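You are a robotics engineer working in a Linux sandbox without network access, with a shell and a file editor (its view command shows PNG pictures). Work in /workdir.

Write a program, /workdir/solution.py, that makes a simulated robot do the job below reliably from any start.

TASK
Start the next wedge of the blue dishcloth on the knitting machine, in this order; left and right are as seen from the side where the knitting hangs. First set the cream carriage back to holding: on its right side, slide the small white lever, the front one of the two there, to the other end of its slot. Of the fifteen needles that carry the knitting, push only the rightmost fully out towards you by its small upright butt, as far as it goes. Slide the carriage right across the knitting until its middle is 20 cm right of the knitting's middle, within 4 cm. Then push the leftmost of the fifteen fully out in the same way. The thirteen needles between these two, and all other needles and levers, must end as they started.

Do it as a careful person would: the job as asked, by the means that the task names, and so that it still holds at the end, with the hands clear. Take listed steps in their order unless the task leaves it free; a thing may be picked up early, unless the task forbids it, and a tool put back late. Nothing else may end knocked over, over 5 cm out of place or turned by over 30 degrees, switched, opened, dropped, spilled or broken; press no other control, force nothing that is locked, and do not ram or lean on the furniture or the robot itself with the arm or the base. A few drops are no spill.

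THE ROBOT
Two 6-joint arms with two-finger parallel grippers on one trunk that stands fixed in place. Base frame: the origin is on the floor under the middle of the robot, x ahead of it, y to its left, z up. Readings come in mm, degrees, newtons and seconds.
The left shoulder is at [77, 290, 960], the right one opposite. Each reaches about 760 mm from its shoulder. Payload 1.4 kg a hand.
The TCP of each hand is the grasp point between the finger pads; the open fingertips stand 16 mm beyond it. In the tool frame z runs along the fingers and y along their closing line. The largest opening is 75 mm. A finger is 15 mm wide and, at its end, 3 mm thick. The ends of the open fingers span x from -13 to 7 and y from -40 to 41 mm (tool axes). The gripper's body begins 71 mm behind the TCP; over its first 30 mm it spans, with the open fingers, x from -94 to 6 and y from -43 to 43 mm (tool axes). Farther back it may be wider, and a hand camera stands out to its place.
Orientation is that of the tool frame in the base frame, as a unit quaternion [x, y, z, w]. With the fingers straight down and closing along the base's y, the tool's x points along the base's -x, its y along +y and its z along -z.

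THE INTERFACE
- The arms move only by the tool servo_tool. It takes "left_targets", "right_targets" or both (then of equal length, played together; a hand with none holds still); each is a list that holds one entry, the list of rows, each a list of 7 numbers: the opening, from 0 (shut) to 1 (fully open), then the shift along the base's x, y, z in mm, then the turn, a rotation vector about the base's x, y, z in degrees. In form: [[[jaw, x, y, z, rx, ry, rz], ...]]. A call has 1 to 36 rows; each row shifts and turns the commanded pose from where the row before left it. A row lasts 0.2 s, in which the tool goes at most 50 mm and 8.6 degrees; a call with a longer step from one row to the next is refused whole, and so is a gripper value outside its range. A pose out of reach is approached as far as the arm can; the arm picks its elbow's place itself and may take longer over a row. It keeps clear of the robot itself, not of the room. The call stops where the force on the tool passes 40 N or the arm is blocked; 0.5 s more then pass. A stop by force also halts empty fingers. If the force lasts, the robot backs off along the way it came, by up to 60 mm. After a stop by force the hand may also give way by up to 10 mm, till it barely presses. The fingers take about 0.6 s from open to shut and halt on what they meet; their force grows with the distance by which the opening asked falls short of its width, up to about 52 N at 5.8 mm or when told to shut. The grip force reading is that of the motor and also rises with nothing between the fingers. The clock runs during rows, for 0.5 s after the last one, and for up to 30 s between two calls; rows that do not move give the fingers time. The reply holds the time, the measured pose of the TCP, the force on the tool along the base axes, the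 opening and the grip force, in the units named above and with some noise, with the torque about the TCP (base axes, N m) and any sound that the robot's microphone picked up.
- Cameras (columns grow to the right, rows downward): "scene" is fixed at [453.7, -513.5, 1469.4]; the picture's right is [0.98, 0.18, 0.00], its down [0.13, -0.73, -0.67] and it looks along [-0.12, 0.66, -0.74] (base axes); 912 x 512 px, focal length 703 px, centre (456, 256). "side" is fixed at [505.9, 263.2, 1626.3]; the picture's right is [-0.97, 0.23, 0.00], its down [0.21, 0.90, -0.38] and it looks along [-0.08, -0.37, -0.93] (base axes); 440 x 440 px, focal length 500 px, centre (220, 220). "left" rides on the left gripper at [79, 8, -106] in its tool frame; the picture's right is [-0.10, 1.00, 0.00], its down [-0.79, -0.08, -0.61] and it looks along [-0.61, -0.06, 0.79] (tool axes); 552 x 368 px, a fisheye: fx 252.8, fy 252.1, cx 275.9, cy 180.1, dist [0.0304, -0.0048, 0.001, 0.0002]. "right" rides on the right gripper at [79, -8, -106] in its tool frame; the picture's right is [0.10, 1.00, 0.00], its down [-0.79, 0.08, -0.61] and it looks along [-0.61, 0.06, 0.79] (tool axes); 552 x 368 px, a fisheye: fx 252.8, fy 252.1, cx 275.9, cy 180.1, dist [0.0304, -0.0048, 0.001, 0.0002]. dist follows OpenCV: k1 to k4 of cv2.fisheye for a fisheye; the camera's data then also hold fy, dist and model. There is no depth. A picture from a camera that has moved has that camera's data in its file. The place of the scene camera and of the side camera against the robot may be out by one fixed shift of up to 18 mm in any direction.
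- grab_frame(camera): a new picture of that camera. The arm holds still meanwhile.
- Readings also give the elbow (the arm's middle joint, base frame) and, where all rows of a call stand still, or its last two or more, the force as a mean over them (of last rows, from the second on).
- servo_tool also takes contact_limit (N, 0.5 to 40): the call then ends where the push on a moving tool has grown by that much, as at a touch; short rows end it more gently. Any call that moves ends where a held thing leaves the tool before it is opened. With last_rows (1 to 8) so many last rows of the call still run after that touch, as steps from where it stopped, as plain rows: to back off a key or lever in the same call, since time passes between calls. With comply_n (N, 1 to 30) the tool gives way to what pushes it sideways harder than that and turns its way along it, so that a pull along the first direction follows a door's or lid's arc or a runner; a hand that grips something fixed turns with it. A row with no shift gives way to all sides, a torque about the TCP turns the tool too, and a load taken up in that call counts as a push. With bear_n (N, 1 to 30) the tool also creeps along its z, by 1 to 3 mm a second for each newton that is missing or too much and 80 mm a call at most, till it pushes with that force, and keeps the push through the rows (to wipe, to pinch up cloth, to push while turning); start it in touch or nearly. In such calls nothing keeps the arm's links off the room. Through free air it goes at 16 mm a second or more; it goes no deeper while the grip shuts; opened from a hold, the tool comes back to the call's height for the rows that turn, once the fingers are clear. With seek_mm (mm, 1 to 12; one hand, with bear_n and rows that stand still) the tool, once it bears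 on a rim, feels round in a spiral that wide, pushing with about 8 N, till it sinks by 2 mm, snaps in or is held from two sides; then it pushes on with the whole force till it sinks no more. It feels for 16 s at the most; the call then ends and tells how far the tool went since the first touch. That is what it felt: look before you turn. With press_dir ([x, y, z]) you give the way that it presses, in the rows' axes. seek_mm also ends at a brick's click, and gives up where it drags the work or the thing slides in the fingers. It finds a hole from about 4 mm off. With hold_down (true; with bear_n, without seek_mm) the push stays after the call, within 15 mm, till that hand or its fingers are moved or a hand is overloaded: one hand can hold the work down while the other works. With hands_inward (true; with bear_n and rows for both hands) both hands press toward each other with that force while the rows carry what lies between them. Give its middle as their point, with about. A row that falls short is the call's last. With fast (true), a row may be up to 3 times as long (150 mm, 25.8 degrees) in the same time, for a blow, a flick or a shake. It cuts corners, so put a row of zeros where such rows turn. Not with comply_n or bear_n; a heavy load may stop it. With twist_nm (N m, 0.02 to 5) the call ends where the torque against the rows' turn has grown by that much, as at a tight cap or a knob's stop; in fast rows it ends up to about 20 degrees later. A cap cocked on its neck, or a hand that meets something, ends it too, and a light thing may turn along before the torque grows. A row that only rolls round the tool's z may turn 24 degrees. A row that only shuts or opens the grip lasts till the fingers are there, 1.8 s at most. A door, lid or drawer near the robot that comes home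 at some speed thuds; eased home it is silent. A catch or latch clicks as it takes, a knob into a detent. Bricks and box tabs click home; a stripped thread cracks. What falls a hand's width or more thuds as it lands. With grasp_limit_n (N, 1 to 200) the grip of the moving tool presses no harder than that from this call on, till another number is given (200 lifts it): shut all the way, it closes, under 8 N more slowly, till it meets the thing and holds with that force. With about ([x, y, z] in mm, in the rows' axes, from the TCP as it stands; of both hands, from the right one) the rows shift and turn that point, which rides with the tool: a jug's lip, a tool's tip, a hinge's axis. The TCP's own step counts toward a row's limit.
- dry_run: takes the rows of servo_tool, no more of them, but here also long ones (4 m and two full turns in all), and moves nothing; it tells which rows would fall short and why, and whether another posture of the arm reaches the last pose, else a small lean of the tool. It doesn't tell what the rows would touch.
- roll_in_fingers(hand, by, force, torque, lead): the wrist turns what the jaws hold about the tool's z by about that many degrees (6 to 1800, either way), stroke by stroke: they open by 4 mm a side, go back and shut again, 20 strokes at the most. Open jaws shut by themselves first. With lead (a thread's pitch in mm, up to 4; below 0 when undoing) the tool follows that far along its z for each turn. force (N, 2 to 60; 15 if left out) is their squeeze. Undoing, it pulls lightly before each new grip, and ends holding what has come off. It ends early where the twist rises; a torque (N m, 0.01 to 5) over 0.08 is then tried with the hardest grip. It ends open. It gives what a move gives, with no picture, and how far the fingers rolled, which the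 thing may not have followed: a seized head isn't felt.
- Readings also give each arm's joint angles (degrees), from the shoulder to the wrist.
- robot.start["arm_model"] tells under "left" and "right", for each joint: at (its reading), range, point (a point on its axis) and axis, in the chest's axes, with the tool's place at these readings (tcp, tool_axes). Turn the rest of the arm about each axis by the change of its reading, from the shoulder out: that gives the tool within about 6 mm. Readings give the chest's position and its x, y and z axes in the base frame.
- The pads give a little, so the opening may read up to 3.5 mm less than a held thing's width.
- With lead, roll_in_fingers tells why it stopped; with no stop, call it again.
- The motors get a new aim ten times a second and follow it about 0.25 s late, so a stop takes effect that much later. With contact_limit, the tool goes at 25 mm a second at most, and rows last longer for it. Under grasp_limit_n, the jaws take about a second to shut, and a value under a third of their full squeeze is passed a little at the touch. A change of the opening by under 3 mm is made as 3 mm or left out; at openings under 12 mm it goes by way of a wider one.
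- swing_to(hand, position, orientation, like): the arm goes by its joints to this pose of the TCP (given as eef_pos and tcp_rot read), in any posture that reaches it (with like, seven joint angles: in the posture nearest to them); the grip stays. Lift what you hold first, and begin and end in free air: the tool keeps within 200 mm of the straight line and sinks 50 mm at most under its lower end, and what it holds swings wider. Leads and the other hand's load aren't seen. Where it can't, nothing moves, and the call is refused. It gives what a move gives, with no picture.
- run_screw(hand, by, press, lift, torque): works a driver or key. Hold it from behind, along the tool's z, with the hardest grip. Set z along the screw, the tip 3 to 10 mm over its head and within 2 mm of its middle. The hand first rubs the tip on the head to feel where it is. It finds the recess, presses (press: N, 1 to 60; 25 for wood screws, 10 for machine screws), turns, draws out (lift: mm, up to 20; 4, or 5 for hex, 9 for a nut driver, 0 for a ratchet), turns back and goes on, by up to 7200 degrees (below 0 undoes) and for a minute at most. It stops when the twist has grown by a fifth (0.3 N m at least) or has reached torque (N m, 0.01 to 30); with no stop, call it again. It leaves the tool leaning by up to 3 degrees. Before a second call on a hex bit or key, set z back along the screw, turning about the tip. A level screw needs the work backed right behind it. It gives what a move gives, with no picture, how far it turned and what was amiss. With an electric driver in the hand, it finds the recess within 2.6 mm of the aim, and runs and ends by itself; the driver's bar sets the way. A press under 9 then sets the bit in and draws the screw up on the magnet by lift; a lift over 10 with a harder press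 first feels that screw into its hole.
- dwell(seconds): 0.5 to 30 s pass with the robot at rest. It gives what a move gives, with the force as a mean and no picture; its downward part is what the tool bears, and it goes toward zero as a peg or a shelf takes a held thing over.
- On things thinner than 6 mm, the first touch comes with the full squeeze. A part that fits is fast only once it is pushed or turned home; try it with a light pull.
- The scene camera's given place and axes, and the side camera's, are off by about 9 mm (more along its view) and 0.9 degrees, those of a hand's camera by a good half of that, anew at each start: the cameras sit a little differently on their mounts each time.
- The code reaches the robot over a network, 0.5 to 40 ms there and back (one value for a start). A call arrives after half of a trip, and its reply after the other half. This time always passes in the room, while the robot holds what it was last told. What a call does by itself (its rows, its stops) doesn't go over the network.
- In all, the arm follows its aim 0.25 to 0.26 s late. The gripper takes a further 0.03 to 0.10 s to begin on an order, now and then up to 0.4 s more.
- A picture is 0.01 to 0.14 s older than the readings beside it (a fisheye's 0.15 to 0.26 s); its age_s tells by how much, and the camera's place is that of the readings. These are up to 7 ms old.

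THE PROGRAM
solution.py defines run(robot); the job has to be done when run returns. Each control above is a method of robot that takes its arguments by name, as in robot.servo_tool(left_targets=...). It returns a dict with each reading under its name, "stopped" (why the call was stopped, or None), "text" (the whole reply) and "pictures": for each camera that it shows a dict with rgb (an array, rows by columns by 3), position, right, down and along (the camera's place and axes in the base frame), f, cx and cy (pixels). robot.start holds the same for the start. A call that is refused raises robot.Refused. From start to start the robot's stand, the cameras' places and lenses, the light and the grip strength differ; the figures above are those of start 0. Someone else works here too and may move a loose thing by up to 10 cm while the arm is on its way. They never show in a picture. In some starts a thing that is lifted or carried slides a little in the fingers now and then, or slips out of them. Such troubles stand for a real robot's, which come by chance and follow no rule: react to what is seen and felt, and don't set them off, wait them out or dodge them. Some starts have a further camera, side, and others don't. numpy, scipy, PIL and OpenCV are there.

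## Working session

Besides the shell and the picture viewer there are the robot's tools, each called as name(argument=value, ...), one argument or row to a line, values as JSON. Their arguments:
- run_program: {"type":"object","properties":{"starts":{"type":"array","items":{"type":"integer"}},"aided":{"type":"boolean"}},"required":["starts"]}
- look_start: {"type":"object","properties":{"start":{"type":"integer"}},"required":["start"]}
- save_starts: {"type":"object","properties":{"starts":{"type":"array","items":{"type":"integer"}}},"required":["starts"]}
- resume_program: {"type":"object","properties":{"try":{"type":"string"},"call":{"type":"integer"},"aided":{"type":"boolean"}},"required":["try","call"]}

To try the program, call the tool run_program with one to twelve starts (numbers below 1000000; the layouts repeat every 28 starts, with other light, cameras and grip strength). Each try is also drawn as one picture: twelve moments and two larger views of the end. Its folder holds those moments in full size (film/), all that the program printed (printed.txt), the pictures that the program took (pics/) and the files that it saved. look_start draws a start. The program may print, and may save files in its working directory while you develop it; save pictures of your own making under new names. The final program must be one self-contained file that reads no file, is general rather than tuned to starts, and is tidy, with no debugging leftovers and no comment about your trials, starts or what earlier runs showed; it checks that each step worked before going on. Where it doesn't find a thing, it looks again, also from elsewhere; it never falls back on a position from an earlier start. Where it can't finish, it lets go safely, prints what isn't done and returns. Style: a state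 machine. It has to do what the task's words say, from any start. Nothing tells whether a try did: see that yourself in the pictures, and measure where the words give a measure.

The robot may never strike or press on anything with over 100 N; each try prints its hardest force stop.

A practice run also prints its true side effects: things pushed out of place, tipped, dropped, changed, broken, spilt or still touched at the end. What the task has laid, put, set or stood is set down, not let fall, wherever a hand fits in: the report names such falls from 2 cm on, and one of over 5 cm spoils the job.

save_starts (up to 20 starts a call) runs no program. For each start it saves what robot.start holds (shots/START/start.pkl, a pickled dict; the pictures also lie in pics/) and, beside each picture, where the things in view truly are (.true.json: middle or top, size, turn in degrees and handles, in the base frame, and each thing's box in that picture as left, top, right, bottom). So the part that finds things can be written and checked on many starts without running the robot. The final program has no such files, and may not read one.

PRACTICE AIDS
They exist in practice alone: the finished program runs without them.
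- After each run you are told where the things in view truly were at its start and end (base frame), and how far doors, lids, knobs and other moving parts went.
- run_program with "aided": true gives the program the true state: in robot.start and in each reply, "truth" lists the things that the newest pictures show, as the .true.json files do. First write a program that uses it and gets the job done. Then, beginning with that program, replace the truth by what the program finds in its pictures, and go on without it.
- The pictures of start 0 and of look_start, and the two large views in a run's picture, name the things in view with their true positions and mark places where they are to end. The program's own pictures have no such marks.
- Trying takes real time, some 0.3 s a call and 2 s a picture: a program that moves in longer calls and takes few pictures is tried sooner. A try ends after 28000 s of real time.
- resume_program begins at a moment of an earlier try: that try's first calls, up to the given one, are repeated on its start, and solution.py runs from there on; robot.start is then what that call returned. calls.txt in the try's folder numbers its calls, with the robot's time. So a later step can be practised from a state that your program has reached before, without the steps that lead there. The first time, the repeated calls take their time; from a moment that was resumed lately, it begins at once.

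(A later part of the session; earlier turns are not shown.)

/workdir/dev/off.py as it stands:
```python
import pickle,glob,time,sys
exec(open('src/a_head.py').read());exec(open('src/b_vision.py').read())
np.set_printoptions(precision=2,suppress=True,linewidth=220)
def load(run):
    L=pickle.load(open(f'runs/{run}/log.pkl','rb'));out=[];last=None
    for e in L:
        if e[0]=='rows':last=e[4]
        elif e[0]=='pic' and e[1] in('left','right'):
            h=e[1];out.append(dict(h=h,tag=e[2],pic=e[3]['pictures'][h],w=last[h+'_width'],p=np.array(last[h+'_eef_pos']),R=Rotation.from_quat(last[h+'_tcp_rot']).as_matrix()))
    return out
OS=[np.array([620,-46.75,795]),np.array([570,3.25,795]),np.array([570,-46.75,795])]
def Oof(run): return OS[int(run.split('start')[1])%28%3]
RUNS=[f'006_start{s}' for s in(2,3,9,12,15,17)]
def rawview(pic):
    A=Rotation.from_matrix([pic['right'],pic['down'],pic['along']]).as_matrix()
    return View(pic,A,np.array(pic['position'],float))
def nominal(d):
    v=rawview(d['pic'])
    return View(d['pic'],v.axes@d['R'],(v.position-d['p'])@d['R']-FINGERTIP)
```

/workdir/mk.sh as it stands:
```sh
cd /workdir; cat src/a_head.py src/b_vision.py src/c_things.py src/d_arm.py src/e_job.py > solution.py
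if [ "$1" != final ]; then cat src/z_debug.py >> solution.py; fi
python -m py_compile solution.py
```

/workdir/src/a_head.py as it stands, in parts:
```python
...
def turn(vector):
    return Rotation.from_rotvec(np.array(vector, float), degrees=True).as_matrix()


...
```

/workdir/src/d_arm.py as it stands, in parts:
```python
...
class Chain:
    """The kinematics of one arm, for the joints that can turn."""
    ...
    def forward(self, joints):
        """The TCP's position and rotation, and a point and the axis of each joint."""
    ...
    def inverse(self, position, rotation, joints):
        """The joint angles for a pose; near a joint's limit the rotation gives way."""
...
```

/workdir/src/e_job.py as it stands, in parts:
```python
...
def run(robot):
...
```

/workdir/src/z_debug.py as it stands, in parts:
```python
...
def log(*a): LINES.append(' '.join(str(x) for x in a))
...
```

```bash
cd /workdir; cat > dev/stiff.py <<'E'
exec(open('dev/off.py').read());exec(open('src/d_arm.py').read())
for run in('005_start0','005_start1'):
    st=pickle.load(open(f"shots/{run.split('start')[1]}/start.pkl",'rb'));C=Chain(st,'right')
    L=pickle.load(open(f'runs/{run}/log.pkl','rb'))
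    p=np.array(st['right_eef_pos']);R=Rotation.from_quat(st['right_tcp_rot']).as_matrix();A=[];T=[];Q=[]
    for e in L:
        if e[0]!='rows':continue
        for r in e[2]: p=p+r[1:4];R=turn(r[4:])@R
        o=e[4];q=C.inverse(np.array(o['right_eef_pos']),Rotation.from_quat(o['right_tcp_rot']).as_matrix(),np.array(o['right_joint angles'])[C.used])
        qc=C.inverse(p,R,q);tcp,_,P,ax=C.forward(q)
        tau=np.cross(ax,tcp-P)@o['right_wrist_force']/1000+ax@o['right_wrist_torque']
        A.append(qc-q);T.append(tau);Q.append(q)
    A=np.array(A)[5:173];T=np.array(T)[5:173];Q=np.array(Q)[5:173]
    for j in range(6):
        s=slice(28*j,28*j+28);k=np.polyfit(np.radians(A[s,j]),T[s,j],1);print(run,j,k,np.corrcoef(A[s,j],T[s,j])[0,1].round(2))
        print('    ',((Q[s,j]-Q[s,j][0])*100).round().astype(int).tolist());print('    ',(A[s,j]*100).round().astype(int).tolist())
    print(np.cross(ax,tcp-P).round(),C.forward(Q[0])[2].round(),np.cross(C.forward(Q[0])[3],C.forward(Q[0])[0]-C.forward(Q[0])[2]).round())
E
python dev/stiff.py
```

```text
005_start0 0 [-78.64   0.09] -0.47
     [0, 6, 5, 16, 9, 21, 22, 21, 19, 18, 6, -2, -3, -13, -24, -24, -38, -55, -64, -75, -92, -92, -89, -77, -60, -63, -57, -55]
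     [-27, -23, -12, -12, 4, 2, 11, 2, -6, -15, -13, -15, -24, -23, -23, -33, -28, -22, -23, -22, -15, -5, 2, 0, -7, 6, 10, 18]
005_start0 1 [-18.73   0.24] -0.32
     [0, 12, 4, 41, 68, 79, 145, 149, 153, 151, 148, 136, 131, 135, 110, 106, 74, 26, 25, -27, -23, -26, -36, -19, -27, -25, -29, -27]
     [58, 71, 104, 91, 89, 103, 63, 34, 5, -18, -40, -54, -73, -103, -103, -124, -116, -93, -118, -90, -119, -91, -56, -49, -16, 8, 37, 59]
005_start0 2 [85.97  0.26] 0.25
     [0, 28, 61, 69, 71, 105, 143, 151, 40, 76, 45, 55, 4, 27, -12, -16, -133, -124, -180, -188, -219, -161, -147, -114, -78, -59, 16, -5]
     [12, 9, 1, 18, 41, 32, 19, -14, 71, 11, 16, -18, 8, -40, -26, -48, 45, 11, 42, 25, 30, -3, 9, 1, -10, -4, -54, -8]
005_start0 3 [-55.45   0.24] -0.34
     [0, 21, 26, 57, 62, 96, 97, 117, 117, 79, 75, 77, 74, -21, -28, -26, -45, -46, -78, -84, -102, -85, -104, -112, -32, -49, -31, -40]
     [4, 3, 18, 7, 22, 8, 27, -13, -33, -15, -31, -53, -70, 6, -8, -30, -31, -50, -38, -52, -54, -51, -11, 16, -44, -7, -5, 24]
005_start0 4 [-9.83  0.02] -0.47
     [0, 0, 17, 12, 59, 59, 73, 75, 77, 71, 73, 26, 21, 7, 7, -28, -37, -33, -61, -74, -155, -143, -145, -125, -123, -97, -62, -68]
     [-3, 17, 21, 45, 19, 39, 44, 22, 1, -14, -36, -8, -24, -29, -50, -35, -45, -70, -61, -68, -7, 1, 23, 23, 40, 34, 19, 45]
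005_start0 5 [-1.46 -0.04] -0.07
     [0, 0, 36, 40, 45, 70, 130, 127, 130, 83, 82, 56, 54, 28, 28, 16, -35, -45, -54, -84, -100, -99, -95, -98, -102, -52, -52, -4]
     [20, 40, 24, 40, 54, 50, 10, -7, -30, -3, -22, -16, -34, -29, -49, -56, -25, -35, -46, -36, -40, -21, -6, 17, 41, 12, 32, 4]
[[-208.  310.    0.]
 [  -2.   -2. -353.]
 [-211. -149. -286.]
 [-198. -139.  -34.]
 [  95. -139.    8.]
 [  -0.   44.    0.]] [[  60. -300.  919.]
 [  79. -294.  960.]
 [ 282. -227. 1116.]
 [ 516. -150. 1065.]
 [ 581. -129. 1016.]
 [ 562. -135.  967.]] [[-228.  546.    0.]
 [-103.  -34. -570.]
 [-251.  -82. -357.]
 [-202.  -66. -110.]
 [  71. -151.  -42.]
 [  39.    8.   19.]]
005_start1 0 [-122.33    0.02] -0.76
     [0, 8, 10, 20, 22, 25, 33, 27, 22, 20, 16, 3, 1, -2, -3, -21, -22, -27, -45, -54, -74, -73, -68, -62, -54, -40, -40, -40]
     [-15, -13, -5, -6, 3, 9, 12, 7, 3, -5, -11, -8, -17, -23, -32, -24, -33, -38, -30, -31, -21, -12, -7, -3, -2, -5, 5, 15]
005_start1 1 [-23.08   0.33] -0.51
     [0, 14, 42, 91, 103, 121, 141, 154, 146, 142, 140, 147, 137, 141, 131, 105, 70, 55, 3, 0, -36, -33, -30, -34, -22, -28, -25, -16]
     [69, 79, 76, 53, 65, 73, 77, 40, 22, 2, -22, -53, -68, -97, -112, -112, -101, -111, -84, -106, -95, -73, -51, -23, -10, 22, 44, 60]
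005_start1 2 [-97.12   0.56] -0.42
     [0, 22, 51, 79, 104, 110, 118, 122, 120, 137, 97, 104, 62, 26, -17, -21, -85, -76, -103, -123, -189, -179, -111, -117, -41, -51, -60, -49]
     [15, 18, 14, 11, 12, 30, 47, 19, -5, -47, -32, -64, -47, -36, -18, -39, 0, -34, -32, -36, 4, 19, -24, 7, -44, -8, 25, 39]
005_start1 3 [-72.18   0.38] -0.52
     [0, 47, 15, 21, 26, 103, 110, 105, 110, 111, 53, 47, 47, 2, 0, 3, -67, -67, -156, -140, -142, -141, -142, -70, -67, -67, -58, -57]
     [8, -19, 33, 47, 62, 5, 18, 3, -22, -43, -5, -19, -39, -14, -32, -55, -5, -25, 43, 8, -10, 8, 30, -22, -5, 14, 26, 45]
005_start1 4 [-8.33 -0.04] -0.46
     [0, 8, -6, 22, 41, 38, 97, 92, 93, 93, 77, 75, 31, 22, 30, -14, -11, -35, -64, -64, -98, -100, -87, -101, -105, -89, -76, -55]
     [0, 12, 46, 38, 39, 62, 23, 8, -13, -33, -36, -54, -31, -42, -69, -46, -68, -65, -56, -76, -62, -40, -32, 1, 26, 29, 36, 35]
005_start1 5 [ 1.62 -0.1 ] 0.08
     [0, 11, 48, 41, 65, 68, 109, 118, 115, 115, 66, 70, 70, 28, 28, -5, -5, -33, -75, -68, -108, -116, -116, -117, -77, -75, -57, -36]
     [18, 27, 10, 37, 33, 50, 29, 0, -17, -37, -8, -32, -52, -30, -50, -37, -57, -49, -27, -54, -35, -6, 14, 34, 15, 33, 35, 34]
[[-255.  261.    0.]
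 [  -1.   -1. -345.]
 [-179. -186. -281.]
 [-169. -175.  -30.]
 [ 119. -119.   11.]
 [  -0.   44.    0.]] [[  60. -300.  919.]
 [  78. -292.  960.]
 [ 250. -209. 1142.]
 [ 467. -106. 1064.]
 [ 528.  -77. 1015.]
 [ 511.  -86.  966.]] [[-277.  495.    0.]
 [ -98.  -47. -546.]
 [-263. -125. -355.]
 [-192.  -92. -115.]
 [  87. -144.  -33.]
 [  39.    8.   19.]]
```

```bash
cd /workdir; ls; ls src dev runs; cat src/mk.sh; cat src/a_head.py; cat src/b_vision.py
```

```text
__pycache__
dev
mk.sh
pics
runs
shots
solution.py
src
start0
view
dev:
an1.py
an10.py
an11.py
an12.py
an13.py
an2.py
an3.py
an4.py
an5.py
an6.py
an7.py
an8.py
an9.py
arm0.py
base.py
c004.pkl
c005_0.pkl
c005_1.pkl
clear.py
data.py
e1.py
e2.py
e3.py
e4.py
fing.py
kin.py
mont.py
off.py
reach.py
reach2.py
reach3.py
show.py
stiff.py
t1.pkl
t1.py
t2.py
t3.py
table.py
vis0.py
vis1.py

runs:
003_start0
004_start0
005_start0
005_start1
006_start12
006_start15
006_start17
006_start2
006_start3
006_start9
007_start0

src:
a_head.py
b_vision.py
c_things.py
d_arm.py
e_job.py
z_debug.py
"""Starts the next wedge on the knitting machine: hold lever, right needle, carriage, left needle.

All work is done with shut fingers and steered by the hand cameras. The needle bed is the ruler: its
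slots and its teal strip give a camera's pose, and the outline of the fingers gives the fingertip.

Machine frame (mm): the origin is on the bed, under the butt of the rightmost working needle;
x points to the back, y to the left, z up.
Finger frame: the tool's axes, with the origin at the corner of the fingertip that the camera sees.
"""
import cv2
import numpy as np
from scipy import ndimage
from scipy.optimize import least_squares
from scipy.spatial.transform import Rotation

# The make of the machine.
PITCH = 6.5
NEEDLES = 15
STRIP_X, STRIP_Z = -56.7, 1.3
BUTT_RADIUS, BUTT_HEIGHT = 2.65, 7.4
BUTT_REST_X, BUTT_OUT_X = 22.2, -47.8
LEVER_FRONT_X, LEVER_BACK_X = -59.0, -46.0
LEVER_HALF, LEVER_Z = np.array([4.5, 2.2, 7.5]), 24.0
CARRIAGE_HALF = 99.0
LEVER_TO_MIDDLE = 105.0

# The make of the hand.
FINGERTIP = np.array([7.0, 0.0, 16.0])
FINGER_DEPTHS, FINGER_WIDTHS = [0.0, 27.0, 62.0], [1.64, 6.35, 20.8]
FINGER_BREADTH, FINGER_FLARE = 17.3, 0.67
HALF_OPEN = 37.5


class Trouble(Exception):
    """A step can't be carried on."""


def turn(vector):
    return Rotation.from_rotvec(np.array(vector, float), degrees=True).as_matrix()


def turn_vector(matrix):
    return Rotation.from_matrix(matrix).as_rotvec(degrees=True)


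def grid(xs, ys, z):
    """Points of a level plane: y runs down the rows, x along them."""
    return np.stack(np.broadcast_arrays(xs[None, :], ys[:, None], z), -1)


# ------------------------------------------------------------------------------------------- seeing

class View:
    """A fisheye picture with a pose of its camera; `axes` holds right, down and along as rows."""

    def __init__(self, picture, axes, position, mount=None):
        self.picture, self.axes, self.position, self.mount = picture, axes, position, mount
        self.rgb = picture["rgb"].astype(np.float32)

    def moved(self, step, about=None):
        about = self.position if about is None else about
        rotation = turn(step[3:])
        position = rotation @ (self.position - about) + about + step[:3]
        return View(self.picture, self.axes @ rotation.T, position, self.mount)

    def project(self, points):
        lens = self.picture
        local = (np.asarray(points, float) - self.position) @ self.axes.T
        radius = np.hypot(local[..., 0], local[..., 1]) + 1e-9
        angle = np.arctan2(radius, local[..., 2])
        bent = angle * np.polyval([*lens["dist"][::-1], 1.0], angle ** 2)
        return local[..., :2] * (bent / radius)[..., None] * [lens["f"], lens["fy"]] + [lens["cx"], lens["cy"]]

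    def sample(self, points):
        return read_pixels(self.rgb, self.project(points))

    def shows(self, points):
        """Which points are in the picture and not behind the shut fingers."""
        rows, columns = self.rgb.shape[:2]
        pixels = self.project(points)
        inside = np.all((pixels > 2) & (pixels < [columns - 3, rows - 3]), -1)
        inside &= np.linalg.norm(pixels - [columns / 2, rows / 2], axis=-1) < 0.47 * columns
        if self.mount is None:
            return inside
        axes, position = self.mount
        rays = (np.asarray(points, float) - self.position) @ self.axes.T @ axes
        hits = position + rays * (position[0] / np.maximum(-rays[..., :1], 1e-6))
        width = np.interp(-hits[..., 2], FINGER_DEPTHS + [63.0], FINGER_WIDTHS + [50.0])
        return inside & ((hits[..., 2] > 3) | (abs(hits[..., 1]) > width + 2))


def read_pixels(image, pixels):
    where = [pixels[..., 1], pixels[..., 0]]
    if image.ndim == 2:
        return ndimage.map_coordinates(image, where, order=1, mode="nearest")
    return np.stack([read_pixels(image[..., channel], pixels) for channel in range(3)], -1)


def tealness(rgb):
    log = np.log(rgb + 10)
    return (log[..., 1] + log[..., 2]) / 2 - log[..., 0]


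def paleness(rgb):
    """Low on the tan bed, higher on white and teal parts, whatever the shade."""
    log = np.log(rgb + 10)
    return log[..., 2] - (log[..., 0] + log[..., 1]) / 2


def finger_outline(half_gap):
    """Points of the fingers' outline, with a direction along it and one out of it."""
    outline = []
    for side in (-1, 1):
        for depth in np.r_[np.linspace(2.5, 25, 10), np.linspace(30, 58, 12)]:
            width, wider = np.interp([depth, depth + 1], FINGER_DEPTHS, FINGER_WIDTHS)
            outline.append([[0, side * (half_gap + width), -depth], [0, side * (wider - width), -1], [0, side, 0]])
        for depth in np.linspace(3, 42, 14) if half_gap else []:
            back = -FINGER_BREADTH - FINGER_FLARE * depth
            outline.append([[back, side * half_gap, -depth], [FINGER_FLARE, 0, 1], [0, -side, 0]])
    for y in [] if half_gap else np.linspace(-0.6, 0.6, 5):
        outline.append([[0, y, 0], [0, 1, 0], [0, 0, 1]])
    return np.array(outline, float).transpose(1, 0, 2)


def fit_mount(view, shut_pictures, open_pictures):
    """The camera's pose in the finger frame, from a guess `view`; None if the outline doesn't fit."""
    greys = [np.max([p["rgb"].mean(2) for p in pictures], 0) for pictures in (shut_pictures, open_pictures)]
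    outlines = [finger_outline(0), finger_outline(HALF_OPEN)]
    points, along, outward = np.concatenate(outlines, 1)
    count = outlines[0].shape[1]
    pixels = view.project(points)
    tangents = view.project(points + 0.1 * along) - pixels
    normals = tangents[:, ::-1] * [-1, 1] / np.linalg.norm(tangents, axis=1)[:, None]
    normals *= np.sign(((view.project(points + 0.1 * outward) - pixels) * normals).sum(1))[:, None]

    def across(images, pixels, offsets):
        spots = pixels[..., None, :] + normals[:, None] * np.asarray(offsets)[:, None]
        return np.concatenate([read_pixels(images[0], spots[..., :count, :, :]),
                               read_pixels(images[1], spots[..., count:, :, :])], -2)

    sideways = np.arange(-18, 18.1, 1.5)
    shifts = np.stack(np.meshgrid(sideways, sideways, np.arange(-30, 30.1, 2.5)), -1).reshape(-1, 3) @ view.axes
    logs = [np.log(ndimage.gaussian_filter(grey, 1) + 10) for grey in greys]
    contrast = np.diff(across(logs, view.project(points - shifts[:, None]), [-3, 3]))
    step = np.r_[shifts[np.clip(contrast, -0.5, 0.5).sum((1, 2)).argmax()], 0, 0, 0]

    for reach in (4, 3, 2, 2):
        offsets = np.arange(-reach - 2, reach + 2.01, 0.25)
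        pixels = view.moved(step).project(points)
        profiles = across(greys, pixels, offsets)
        slopes = ndimage.gaussian_filter1d(profiles, 2.5, axis=1, order=1)
        peaks = offsets[8 + (slopes / (profiles + 30))[:, 8:-8].argmax(1)]
        weights = np.clip(slopes, 0, None) ** 2 * (abs(offsets - peaks[:, None]) <= 2) + 1e-9
        edges = pixels + normals * (weights @ offsets / weights.sum(1))[:, None]
        clear = weights.max(1) > 1

        def misses(step):
            return ((view.moved(step).project(points) - edges) * normals).sum(1)

        def costs(step):
            return np.r_[np.arcsinh(misses(step) / 0.3) * clear, step[:3] / 8, step[3:] / 0.4]

        step = least_squares(costs, step, max_nfev=10).x
    good = clear & (abs(misses(step)) < 0.8)
    if min(good[:count].mean(), good[count:].mean()) < 0.7:
        return None
    view = view.moved(step)
    return view.axes, view.position


def strip_ridge(rgb, half):
    """How much more teal each pixel is than those `half` columns to both sides of it."""
    teal = ndimage.uniform_filter1d(tealness(rgb), half | 1, axis=1)
    ridge = teal - np.maximum(np.roll(teal, half, 1), np.roll(teal, -half, 1))
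    ridge[:, :half] = ridge[:, -half:] = 0
    return ridge


def find_bed(view):
    """From a view in the base frame, a rough one in the machine's, apart from its y; or None."""
    drop = 250.0
    xs, ys = np.arange(0, 520.0), np.arange(-130, 130.0, 0.5)
    plane = grid(xs, ys, -drop) + view.position
    rgb, shown = view.sample(plane), view.shows(plane)
    ridge = (np.clip(strip_ridge(rgb, 7), 0, 0.25) * shown)[::4]
    lines = []
    for slope in np.arange(-0.25, 0.251, 0.01):
        shifted = [np.roll(row, -round(slope * y)) for row, y in zip(ridge, ys[::4])]
        votes = np.mean(shifted, 0)
        lines.append((votes.max(), xs[votes.argmax()], slope))
    strength, x, slope = max(lines)
    if strength < 0.04:
        return None
    band = grid(x + np.arange(12, 40.0), ys, -drop) + view.position
    band[..., 0] += slope * ys[:, None]
    grey = np.log(view.sample(band).mean(2) + 10)
    ripple = (grey - ndimage.gaussian_filter1d(grey, 8, axis=0)) * view.shows(band) * np.exp(-(ys / 40) ** 2)[:, None]
    periods = np.geomspace(3.8, 12, 120)
    power = abs(np.exp(2j * np.pi * ys / periods[:, None]) @ ripple).sum(1)
    scale = PITCH / periods[power.argmax()]
    position = np.array([STRIP_X - x * scale, view.position[1], drop * scale])
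    return View(view.picture, view.axes, position, view.mount).moved([0, 0, 0, 0, 0, np.degrees(slope)])


def slot_phase(view, xs, ys):
    """The phase of the slots' ripple over a part of the bed, and where it can be trusted."""
    points = grid(xs, ys, 0.0)
    shown = view.shows(points).astype(float)
    grey = np.log(view.sample(points)[..., :2].mean(2) + 8)
    level = ndimage.gaussian_filter1d(grey * shown, 6, axis=0) / (ndimage.gaussian_filter1d(shown, 6, axis=0) + 1e-6)
    ripple = (level - grey) * shown

    def smooth(values):
        return ndimage.gaussian_filter(values, (10, 2.5), mode="constant")

    wave = smooth(ripple * np.exp(-2j * np.pi * ys / PITCH)[:, None])
    regular = abs(wave) > 0.35 * np.sqrt(smooth(ripple ** 2) * smooth(shown) + 1e-5)
    return points, wave, regular & (smooth(shown) > 0.6 * smooth(np.ones_like(shown))) & (shown > 0)


def strip_points(view, ys, reach):
    """Points on the middle line of the teal strip, as they fall on its plane."""
    xs = STRIP_X + np.arange(-reach - 7, reach + 7.01, 0.25)
    plane = grid(xs, ys, STRIP_Z)
    rgb = view.sample(plane)
    ridge = strip_ridge(rgb, 26) * ndimage.minimum_filter1d(view.shows(plane), 45, axis=1)
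    slopes = ndimage.gaussian_filter1d(rgb[..., 0], 2, axis=1, order=1)
    points = []
    for y, row, slope in zip(ys, ridge, slopes):
        middle = row.argmax()
        if row[middle] > 0.15:
            near, far = np.s_[middle - 24:middle - 5], np.s_[middle + 6:middle + 25]
            edges = [np.average(xs[part], weights=np.clip(sign * slope[part], 1e-3, None) ** 3)
                     for part, sign in ((near, -1), (far, 1))]
            points.append([np.mean(edges), y, STRIP_Z])
    return np.reshape(points, (-1, 3))


def plane_motion(view, points, about):
    """How the spots where pixels fall on a level plane move with the six motions of the camera."""
    rays = points - view.position
    moves = [np.broadcast_to(axis, points.shape) for axis in np.eye(3)]
    moves += [np.radians(np.cross(axis, points - about)) for axis in np.eye(3)]
    return np.stack([move - rays * (move[..., 2:] / rays[..., 2:]) for move in moves], -1)


def fit_bed(view, y, tilt_doubt):
    """Fits the camera's pose to the slots and the strip around `y`, up to whole pitches; or None."""
    about, per_radian = np.array([-30.0, y, 0.0]), PITCH / (2 * np.pi)
    guess = view
    for stage in range(9):
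        span, rough = min(110, 50 + 15 * stage), stage < 3
        points, wave, trusted = slot_phase(view, np.arange(-48, -4.0), y + np.arange(-span, span, 0.5))
        motion = plane_motion(view, points, about)[..., 1, :]
        if rough:
            pairs = (np.s_[:-8:4, ::3], np.s_[8::4, ::3]), (np.s_[::4, :-4:3], np.s_[::4, 4::3])
            terms = [((motion[b] - motion[a]) / 0.12, np.angle(wave[b] * wave[a].conj()) * per_radian / 0.12,
                      trusted[a] & trusted[b]) for a, b in pairs]
        else:
            part = np.s_[::8, ::4]
            mean = np.angle((wave / (abs(wave) + 1e-9))[trusted].sum())
            phase = np.angle(wave[part] * np.exp(-1j * mean)) + mean
            terms = [(motion[part] / 0.15, phase * per_radian / 0.15, trusted[part])]
        strip = strip_points(view, y + np.arange(-span - 20, span + 20, 4.0), 25 if stage < 2 else 5)
        noise = 1.0 if rough else 0.15
        matrix = np.vstack([m[use] for m, _, use in terms] + [plane_motion(view, strip, about)[:, 0] / noise])
        wanted = np.concatenate([w[use] for _, w, use in terms] + [(STRIP_X - strip[:, 0]) / noise])
        if len(strip) < 8 or len(wanted) - len(strip) < 30:
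            return None
        prior = np.r_[np.full(3, 0.01), np.full(3, 10 / tilt_doubt ** 2)]
        back = np.r_[0, 0, 0, turn_vector(guess.axes.T @ view.axes)]
        weights = np.ones(len(wanted))
        for _ in range(6):
            step = np.linalg.solve((matrix.T * weights) @ matrix + np.diag(prior),
                                   (matrix.T * weights) @ wanted + prior * back)
            misses = wanted - matrix @ step
            weights = 1 / (1 + (misses / 1.5) ** 2) ** 2
        view = view.moved(step, about)
    fits = abs(misses) < 2.5
    return view if min(fits[:-len(strip)].mean(), fits[-len(strip):].mean()) > 0.6 else None

cat: src/mk.sh: No such file or directory
```

```bash
cd /workdir; cat src/c_things.py; cat src/d_arm.py; cat src/e_job.py; cat src/z_debug.py
```

```text
def butt_map(view, slots):
    """How much each place along each slot looks like a butt; NaN where it is hidden."""
    xs = np.arange(-60, 13.01, 0.5)

    def looks(asides):
        lines = np.stack([grid(xs, slots * PITCH + aside, BUTT_HEIGHT / 2) for aside in asides])
        rgb = ndimage.uniform_filter1d(view.sample(lines).mean(0), 9, axis=1)
        shown = ndimage.minimum_filter1d(view.shows(lines).all(0), 9, axis=1)
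        return np.where(shown, [paleness(rgb), 0.6 * np.log(rgb[..., 2] + 10)], np.nan)

    here, bed = looks((-0.9, 0.0, 0.9))[..., 20:-20], looks((-2.2, 0.0, 2.2))
    bed[..., xs < -49] = np.nan
    return xs[20:-20], np.fmin(here - bed[..., :-40], here - bed[..., 40:]).min(0)


def count_slots(view, costs):
    """Shifts a fitted view by whole pitches so that the forward butts stand in slots 0 to 14.

    `costs` tells how unlikely each shift is. Returns the view and the lead over the next best shift.
    """
    slots = np.arange(-max(costs), NEEDLES - min(costs))
    xs, butts = butt_map(view, slots)
    evidence = np.clip((np.nan_to_num(butts).max(1) - 0.08) / 0.05, -1, 1)
    evidence[np.isnan(butts[:, xs == 0][:, 0]) & (evidence < 0)] = 0
    scores = sorted((evidence[(slots + shift >= 0) & (slots + shift < NEEDLES)].sum() - cost, shift)
                    for shift, cost in costs.items())
    (second, _), (best, shift) = scores[-2:]
    return view.moved([0, shift * PITCH, 0, 0, 0, 0]), best - second if best > 4 else 0.0


def butt_places(view, slots):
    """The x of each slot's forward butt, by the far edge of its top; NaN where none is seen."""
    xs, butts = butt_map(view, np.asarray(slots))
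    places = []
    for slot, row in zip(slots, np.nan_to_num(butts)):
        behind = xs[row.argmax()] + np.arange(-1.5, 8.01, 0.25)
        lines = grid(behind, slot * PITCH + np.array([-0.8, 0.0, 0.8]), BUTT_HEIGHT)
        rgb = view.sample(lines).mean(0)
        fall = -ndimage.gaussian_filter1d(paleness(rgb) + np.log(rgb[:, 2] + 10), 3, order=1, mode="nearest")
        seen = row.max() > 0.07 and view.shows(lines).all()
        places.append(behind[fall.argmax()] - BUTT_RADIUS if seen else np.nan)
    return np.array(places)


def find_lever(view, y_from, y_to, outward):
    """The middle of the white hold lever on the carriage's side that faces `outward` in y; or None."""
    places = grid(np.arange(LEVER_FRONT_X - 6, LEVER_BACK_X + 6.1, 0.5), np.arange(y_from, y_to, 0.5), LEVER_Z)
    body = np.array([[x, 0, z] for x in (-0.6, 0, 0.6) for z in (-0.7, -0.35, 0, 0.35, 0.7)]) * LEVER_HALF
    spots = places[..., None, :] + body
    blue = ndimage.gaussian_filter(view.rgb[..., 2], 0.6)

    def level(points):
        return np.log(read_pixels(blue, view.project(points)) + 20)

    inside = level(spots)
    bed_side, carriage_side = (level(spots + [0, aside * outward, 0]).mean(-1) for aside in (7, -6))
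    below = level(spots[..., ::5, :] + [-4, 0, -7]).mean(-1)
    beyond = level(spots[..., 4::5, :] + [6, 0, 5]).mean(-1)
    score = inside.mean(-1) - inside.std(-1) - (2 * bed_side + carriage_side + below + beyond) / 5
    score[~view.shows(spots).all(-1) | ~view.shows(places + [0, 7 * outward, 0])] = 0
    best = np.unravel_index(score.argmax(), score.shape)
    return places[best] if score[best] > 0.4 else None


# ------------------------------------------------------------------------------------------- moving

def attitude(forward, leftward, roll):
    """Fingers down, rolled about their length, then tipped to point forward and to the left."""
    return turn([leftward, 0, 0]) @ turn([0, -forward, 0]) @ turn([0, 0, roll]) @ np.diag([-1.0, 1.0, -1.0])


class Chain:
    """The kinematics of one arm, for the joints that can turn."""

    def __init__(self, start, side):
        model = start["arm_model"][side]
        chest, origin = np.array(start["chest axes"]).T, np.array(start["chest position"])
        self.used = [index for index, (low, high) in enumerate(model["range"]) if high > low]
        self.zero, self.limits = np.array(model["at"])[self.used], np.array(model["range"])[self.used]
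        self.points = np.array(model["point"])[self.used] @ chest.T + origin
        axes = np.array(model["axis"])[self.used] @ chest.T
        self.axes = axes / np.linalg.norm(axes, axis=1)[:, None]
        self.tcp = chest @ model["tcp"] + origin
        self.tool = Rotation.from_matrix(chest @ np.array(model["tool_axes"]).T).as_matrix()

    def forward(self, joints):
        """The TCP's position and rotation, and a point and the axis of each joint."""
        rotation, shift, points, axes = np.eye(3), np.zeros(3), [], []
        for point, axis, angle in zip(self.points, self.axes, np.radians(joints - self.zero)):
            points.append(rotation @ point + shift)
            axes.append(rotation @ axis)
            rotation = rotation @ cv2.Rodrigues(axis * angle)[0]
            shift = points[-1] - rotation @ point
        return rotation @ self.tcp + shift, rotation @ self.tool, np.array(points), np.array(axes)

    def inverse(self, position, rotation, joints):
        """The joint angles for a pose; near a joint's limit the rotation gives way."""
        low, high = self.limits[:, 0] + 2.5, self.limits[:, 1] - 2.5
        for _ in range(40):
            tcp, tool, points, axes = self.forward(joints)
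            error = np.r_[position - tcp, 60 * cv2.Rodrigues(rotation @ tool.T)[0].ravel()]
            jacobian = np.vstack([np.cross(axes, tcp - points).T, 60 * axes.T])
            push = jacobian.T @ error
            jacobian[:, ((joints <= low) & (push < 0)) | ((joints >= high) & (push > 0))] = 0
            step = np.degrees(np.linalg.solve(jacobian.T @ jacobian + 9 * np.eye(len(joints)), jacobian.T @ error))
            joints = np.clip(joints + step / max(1, abs(step).max() / 15), low, high)
            if abs(step).max() < 0.002:
                break
        return joints


class Arm:
    """One arm with its hand camera. Poses are those of the fingertip, in the machine frame.

    The joints stick, so each is commanded ahead by the lead it was last seen to need in that direction.
    What the readings get wrong is taken from the pictures, as an offset and a twist.
    """

    FRICTION = np.array([0.27, 1.0, 0.5, 0.35, 0.45, 0.4])

    def __init__(self, robot, side):
        self.robot, self.side = robot, side
        self.chain = Chain(robot.start, side)
        self.offset, self.twist = np.zeros(3), np.eye(3)
        self.mount, self.view = None, None
        self.jaw = min(1.0, robot.start[side + "_width"] / (2 * HALF_OPEN))
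        self.leads = np.array([-self.FRICTION, self.FRICTION])
        self.note(robot.start)
        self.aim = self.joints

    def note(self, reply):
        self.reply = reply
        self.tcp = np.array(reply[self.side + "_eef_pos"])
        self.tool = Rotation.from_quat(reply[self.side + "_tcp_rot"]).as_matrix()
        self.joints = self.chain.inverse(self.tcp, self.tool, np.array(reply[self.side + "_joint angles"])[self.chain.used])

    @property
    def tip(self):
        return self.tcp + self.tool @ FINGERTIP + self.offset

    @property
    def rotation(self):
        return self.twist @ self.tool

    @property
    def shut(self):
        return self.reply[self.side + "_width"] < 3

    def play(self, aims):
        """Commands these joint angles, a row each, and lets the arm settle. False if it was stopped."""
        for first in range(0, len(aims), 34):
            part = aims[first:first + 34]
            poses = [self.chain.forward(aim)[:2] for aim in [self.aim, *part, part[-1], part[-1]]]
            rows = [[self.jaw, *(b[0] - a[0]), *turn_vector(b[1] @ a[1].T)] for a, b in zip(poses, poses[1:])]
            self.note(self.robot.servo_tool(**{self.side + "_targets": [np.array(rows).tolist()]}))
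            self.aim = part[-1]
            if self.reply["stopped"]:
                self.aim = self.joints
                return False
        return True

    def move(self, tip, rotation=None, stride=20.0, loaded=False):
        """Goes straight to a pose, `stride` mm a row. Leads are learnt unless the hand is `loaded`."""
        tool = self.tool if rotation is None else self.twist.T @ rotation
        shift = np.asarray(tip, float) - self.offset - tool @ FINGERTIP - self.tcp
        swing = turn_vector(tool @ self.tool.T)
        count = int(max(np.linalg.norm(shift) / stride, np.linalg.norm(swing) / 4.5)) + 1
        joints, lead, aims = self.joints, self.aim - self.joints, []
        for share in np.arange(1, count + 1) / count:
            before, joints = joints, self.chain.inverse(self.tcp + share * shift, turn(share * swing) @ self.tool, joints)
            moving, rising = abs(joints - before) > 0.04 / count, joints > before
            lead = np.where(moving, np.where(rising, self.leads[1], self.leads[0]), lead)
            aims += [joints + lead] if aims else [before + lead, joints + lead]
        if np.linalg.norm(self.chain.forward(joints)[0] - self.tcp - shift) > 3:
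            raise Trouble(f"the {self.side} hand can't reach its place")
        if not self.play(aims):
            raise Trouble(f"the {self.side} hand was stopped: {self.reply['stopped']}")
        if not loaded:
            columns = np.flatnonzero(moving)
            self.leads[rising[columns].astype(int), columns] = np.clip(self.aim - self.joints, -2.5, 2.5)[columns]

    def set_jaw(self, jaw):
        self.jaw = jaw
        self.play([self.aim] * 3)

    def snap(self):
        """A new picture, with the camera's pose as far as it is known."""
        picture = self.robot.grab_frame(camera=self.side)["pictures"][self.side]
        if self.mount is None:
            axes = Rotation.from_matrix([picture["right"], picture["down"], picture["along"]]).as_matrix()
            self.mount = axes @ self.tool, (np.array(picture["position"]) - self.tcp) @ self.tool - FINGERTIP
        axes, position = self.mount
        mask = self.mount if self.shut else None
        return View(picture, axes @ self.rotation.T, self.tip + self.rotation @ position, mask)

    def trust(self, view):
        """Corrects the readings by a view whose pose is known."""
        axes, position = self.mount
        rotation = view.axes.T @ axes
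        self.offset = self.offset + view.position - rotation @ position - self.tip
        self.twist, self.view = rotation @ self.tool.T, view

    def look(self, tilt_doubt=1.0):
        """Takes a picture and places the hand by the bed in it, to the nearest pitch. None if that fails."""
        view = self.snap()
        fitted = fit_bed(view, self.tip[1], tilt_doubt)
        if fitted is None:
            self.view = view
            return None
        before = self.tip[1]
        self.trust(fitted)
        self.trust(fitted.moved([0, PITCH * round((before - self.tip[1]) / PITCH), 0, 0, 0, 0]))
        self.drift = self.tip[1] - before
        return self.view


# ------------------------------------------------------------------------------------------ the job

UPRIGHT = attitude(10, 0, 0)
AT_NEEDLE = {"right": attitude(22, 9, -75), "left": attitude(22, -9, 75)}
AT_LEVER = attitude(35, 34, -48)
AT_CARRIAGE = attitude(28, -42, 30)
KNITTING_MIDDLE = (NEEDLES - 1) * PITCH / 2
CARRIAGE_GOAL = KNITTING_MIDDLE - 200


class Job:
    def __init__(self, robot):
        self.robot = robot
        self.left, self.right = Arm(robot, "left"), Arm(robot, "right")
        self.lever = None

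    def sight(self, arm, doubt, tilt_doubt=1.0):
        """Places the hand by the bed and by the row of butts; y may have been `doubt` mm off."""
        if arm.look(tilt_doubt) is None:
            return False
        reach = int(3 * doubt / PITCH) + 1
        costs = {shift: 0.5 * ((arm.drift + shift * PITCH) / doubt) ** 2 for shift in range(-reach, reach + 1)}
        view, lead = count_slots(arm.view, costs)
        arm.trust(view)
        return lead > 0.5

    def calibrate(self, arm, rotation, places):
        """Finds the fingertip in the hand's camera, from pictures against changing backgrounds."""
        pictures = {0.0: [], 1.0: []}
        for jaw in (1.0, 0.0, 1.0, 0.0):
            arm.set_jaw(jaw)
            for place in places:
                arm.move(place, rotation)
                arm.look(3.0)
                pictures[jaw].append(arm.view.picture)
            places = places[::-1]
            mount = None if jaw else fit_mount(View(arm.view.picture, *arm.mount), pictures[0.0], pictures[1.0])
            if mount is not None:
                arm.mount = mount
                arm.trust(arm.view)
                return
        raise Trouble(f"the {arm.side} camera doesn't make out its fingers")

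    def survey(self):
        arm = self.right
        self.left.move([260, 400, 1000], UPRIGHT)
        for place in ([400, -70, 930], [400, -170, 950], [360, 10, 980], [330, -70, 1000]):
            arm.move(place, AT_NEEDLE["right"])
            rough = find_bed(arm.snap())
            view = rough and fit_bed(rough, rough.position[1] - 30, 5.0)
            if view:
                view, lead = count_slots(view, dict.fromkeys(range(-50, 51), 0.0))
                if lead > 0.5:
                    arm.trust(view)
                    self.calibrate(arm, AT_NEEDLE["right"], [[-38, -25, 62], [-28, -10, 52]])
                    return self.set_lever
        raise Trouble("the knitting machine was not found")

    def see_lever(self, arm, outward, near, reach):
        """Looks for a hold lever within `reach` mm of y = `near`."""
        arm.look()
        return find_lever(arm.view, near - reach, near + reach, outward)

    def set_lever(self):
        arm = self.right
        if not self.sight(arm, 8.0):
            raise Trouble("the row of butts was not found")
        arm.move([-60, 0, 75], AT_NEEDLE["right"])
        for y in (100, 60, 140):
            arm.move([-75, y, 72], AT_LEVER)
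            lever = self.see_lever(arm, -1, y + 80, 70)
            if lever is not None:
                break
        else:
            raise Trouble("the hold lever was not found")
        for attempt in range(4):
            arm.move([-75, lever[1] - 38, 50], AT_LEVER)
            seen = self.see_lever(arm, -1, lever[1], 12)
            log('lever', seen)
            if seen is None:
                continue
            lever = self.lever = seen
            if lever[0] > LEVER_BACK_X - 3.5 and attempt:
                arm.move([-75, lever[1] - 80, 72], AT_LEVER)
                return self.push_right_needle
            for place in ([-20, -16, 4], [-16, -5, 1], [-13, 1.5, 1], [-8, 1.5, 1]):
                arm.move([lever[0], lever[1], LEVER_Z] + np.array(place), AT_LEVER, stride=6)
                arm.look()
                log('  lv', find_lever(arm.view, lever[1] - 8, lever[1] + 8, -1))
            for x in (-58, -52, -46, -42):
                arm.move([x, lever[1] + 1.5, LEVER_Z + 1], AT_LEVER, stride=3, loaded=True)
                arm.look()
                log('  lv', find_lever(arm.view, lever[1] - 8, lever[1] + 8, -1))
            arm.move(arm.tip + [-10, -10, 2], AT_LEVER, stride=6, loaded=True)
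        raise Trouble("the hold lever didn't go over")

    def push_needle(self, arm, slot, inward):
        rotation, row = AT_NEEDLE[arm.side], np.arange(NEEDLES)

        def go(x, y, z, **how):
            arm.move([x, slot * PITCH + inward * y, z], rotation, **how)

        go(-30, -10, 55)
        if not self.sight(arm, 10.0, 3.0):
            raise Trouble("the row of butts was not found")
        for attempt in range(4):
            go(-5, -12, 30)
            self.sight(arm, 3.0)
            places = butt_places(arm.view, row)
            log('butts', places)
            if places[slot] < BUTT_OUT_X + 1.5:
                go(-30, -10, 60)
                return
            for place in ((3, -11, 12), (4, -11, 3), (10.5, -10, 2), (10.5, -3.5, 2), (10.5, 0.8, 2)):
                go(*place, stride=4)
                self.sight(arm, 2.5)
            for x in (7, 3.5, 0, -4, -10, -20, -32, -40, -46):
                go(x, 1.0 if x > -8 else 3.0, 2, stride=3, loaded=True)
                self.sight(arm, 2.5)
                log('butts', butt_places(arm.view, row)[::inward][:4])
            arm.move(arm.tip + [6, 0, 22], rotation, stride=6, loaded=True)
            break
        go(-30, -12, 40)
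        self.sight(arm, 3.0)
        log('butts', butt_places(arm.view, row))
        go(-30, -10, 60)

    def push_right_needle(self):
        self.push_needle(self.right, 0, 1)
        self.right.move([-200, -60, 130], AT_NEEDLE["right"])
        self.right.move([-290, -230, 190], UPRIGHT)
        return self.slide_carriage

    def slide_carriage(self):
        arm = self.left
        arm.offset = self.right.offset.copy()
        face = self.lever[1] + LEVER_TO_MIDDLE + CARRIAGE_HALF
        arm.move([-190, face + 80, 150], AT_CARRIAGE)
        arm.move([-110, face + 70, 100], AT_CARRIAGE)
        arm.look(5.0)
        self.calibrate(arm, AT_CARRIAGE, [[-100, face + 65, 80], [-85, face + 50, 62]])
        arm.move([-85, face + 45, 50], AT_CARRIAGE)
        lever = self.see_lever(arm, 1, face + 4, 30)
        log('left lever', lever)
        face = lever[1] - LEVER_TO_MIDDLE + CARRIAGE_HALF
        arm.move([-110, face + 25, 24], AT_CARRIAGE)
        arm.move([-110, face + 10, 21], AT_CARRIAGE, stride=6)
        for y in np.linspace(face, CARRIAGE_GOAL + CARRIAGE_HALF, 9):
            arm.move([-110, y, 21], AT_CARRIAGE, stride=8, loaded=True)
        y = arm.tip[1]
        arm.move([-110, y + 25, 26], AT_CARRIAGE, stride=8)
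        arm.move([-85, y + 45, 50], AT_CARRIAGE)
        log('left lever', self.see_lever(arm, 1, y, 40))
        arm.move([-70, y + 80, 70], AT_CARRIAGE)
        return self.push_left_needle

    def push_left_needle(self):
        self.push_needle(self.left, NEEDLES - 1, -1)
        self.left.move([-220, 180, 130], AT_NEEDLE["left"])
        return None


def run(robot):
    job = Job(robot)
    state = job.survey
    try:
        while state:
            state = state()
    except (Trouble, robot.Refused) as trouble:
        print("Not done:", trouble)


# ---- development only
import pickle, traceback
np.set_printoptions(precision=1, suppress=True, linewidth=220)
LOG=[];LINES=[]
def log(*a): LINES.append(' '.join(str(x) for x in a))
_move,_look,_sight,_run=Arm.move,Arm.look,Job.sight,run
def _m(s,tip,rotation=None,**kw):
    try:_move(s,tip,rotation,**kw)
    finally: log(f'#{CALLS[0]}',s.side[0],'to',np.array(tip,float),'miss',s.tip-tip,'F',np.array(s.reply.get(s.side+'_mean force',s.reply[s.side+'_wrist_force'])).round().astype(int),'lag',(100*(s.aim-s.joints)).round().astype(int),'L' if kw.get('loaded') else '')
def _l(s,*a,**kw):
    b=s.tip;v=_look(s,*a,**kw)
    log('      look',None if v is None else s.tip,'jump',s.tip-b,'twist',turn_vector(s.twist))
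    LOG.append(dict(call=CALLS[0],side=s.side,ok=v is not None,pic=s.view.picture,axes=s.view.axes,position=s.view.position,mount=s.mount,mask=s.view.mount,tip=s.tip,rot=s.rotation))
    return v
def _s(s,arm,*a,**kw):
    r=_sight(s,arm,*a,**kw);d=arm.tip[1]-LOG[-1]['tip'][1]
    LOG[-1].update(position=arm.view.position,tip=arm.tip)
    if not r or abs(d)>1: log('      sight',r,round(d,1))
    return r
Arm.move,Arm.look,Job.sight=_m,_l,_s
CALLS=[0]
class _R:
    def __init__(s,r): s.r=r;s.start=r.start;s.Refused=r.Refused
    def __getattr__(s,n):
        def f(**kw):
            CALLS[0]+=1;return getattr(s.r,n)(**kw)
        return f
def run(robot):
    try:_run(_R(robot))
    except Exception: log(traceback.format_exc());print(traceback.format_exc())
    pickle.dump(LOG,open('looks.pkl','wb'));open('log.txt','w').write('\n'.join(LINES)+'\n')
```

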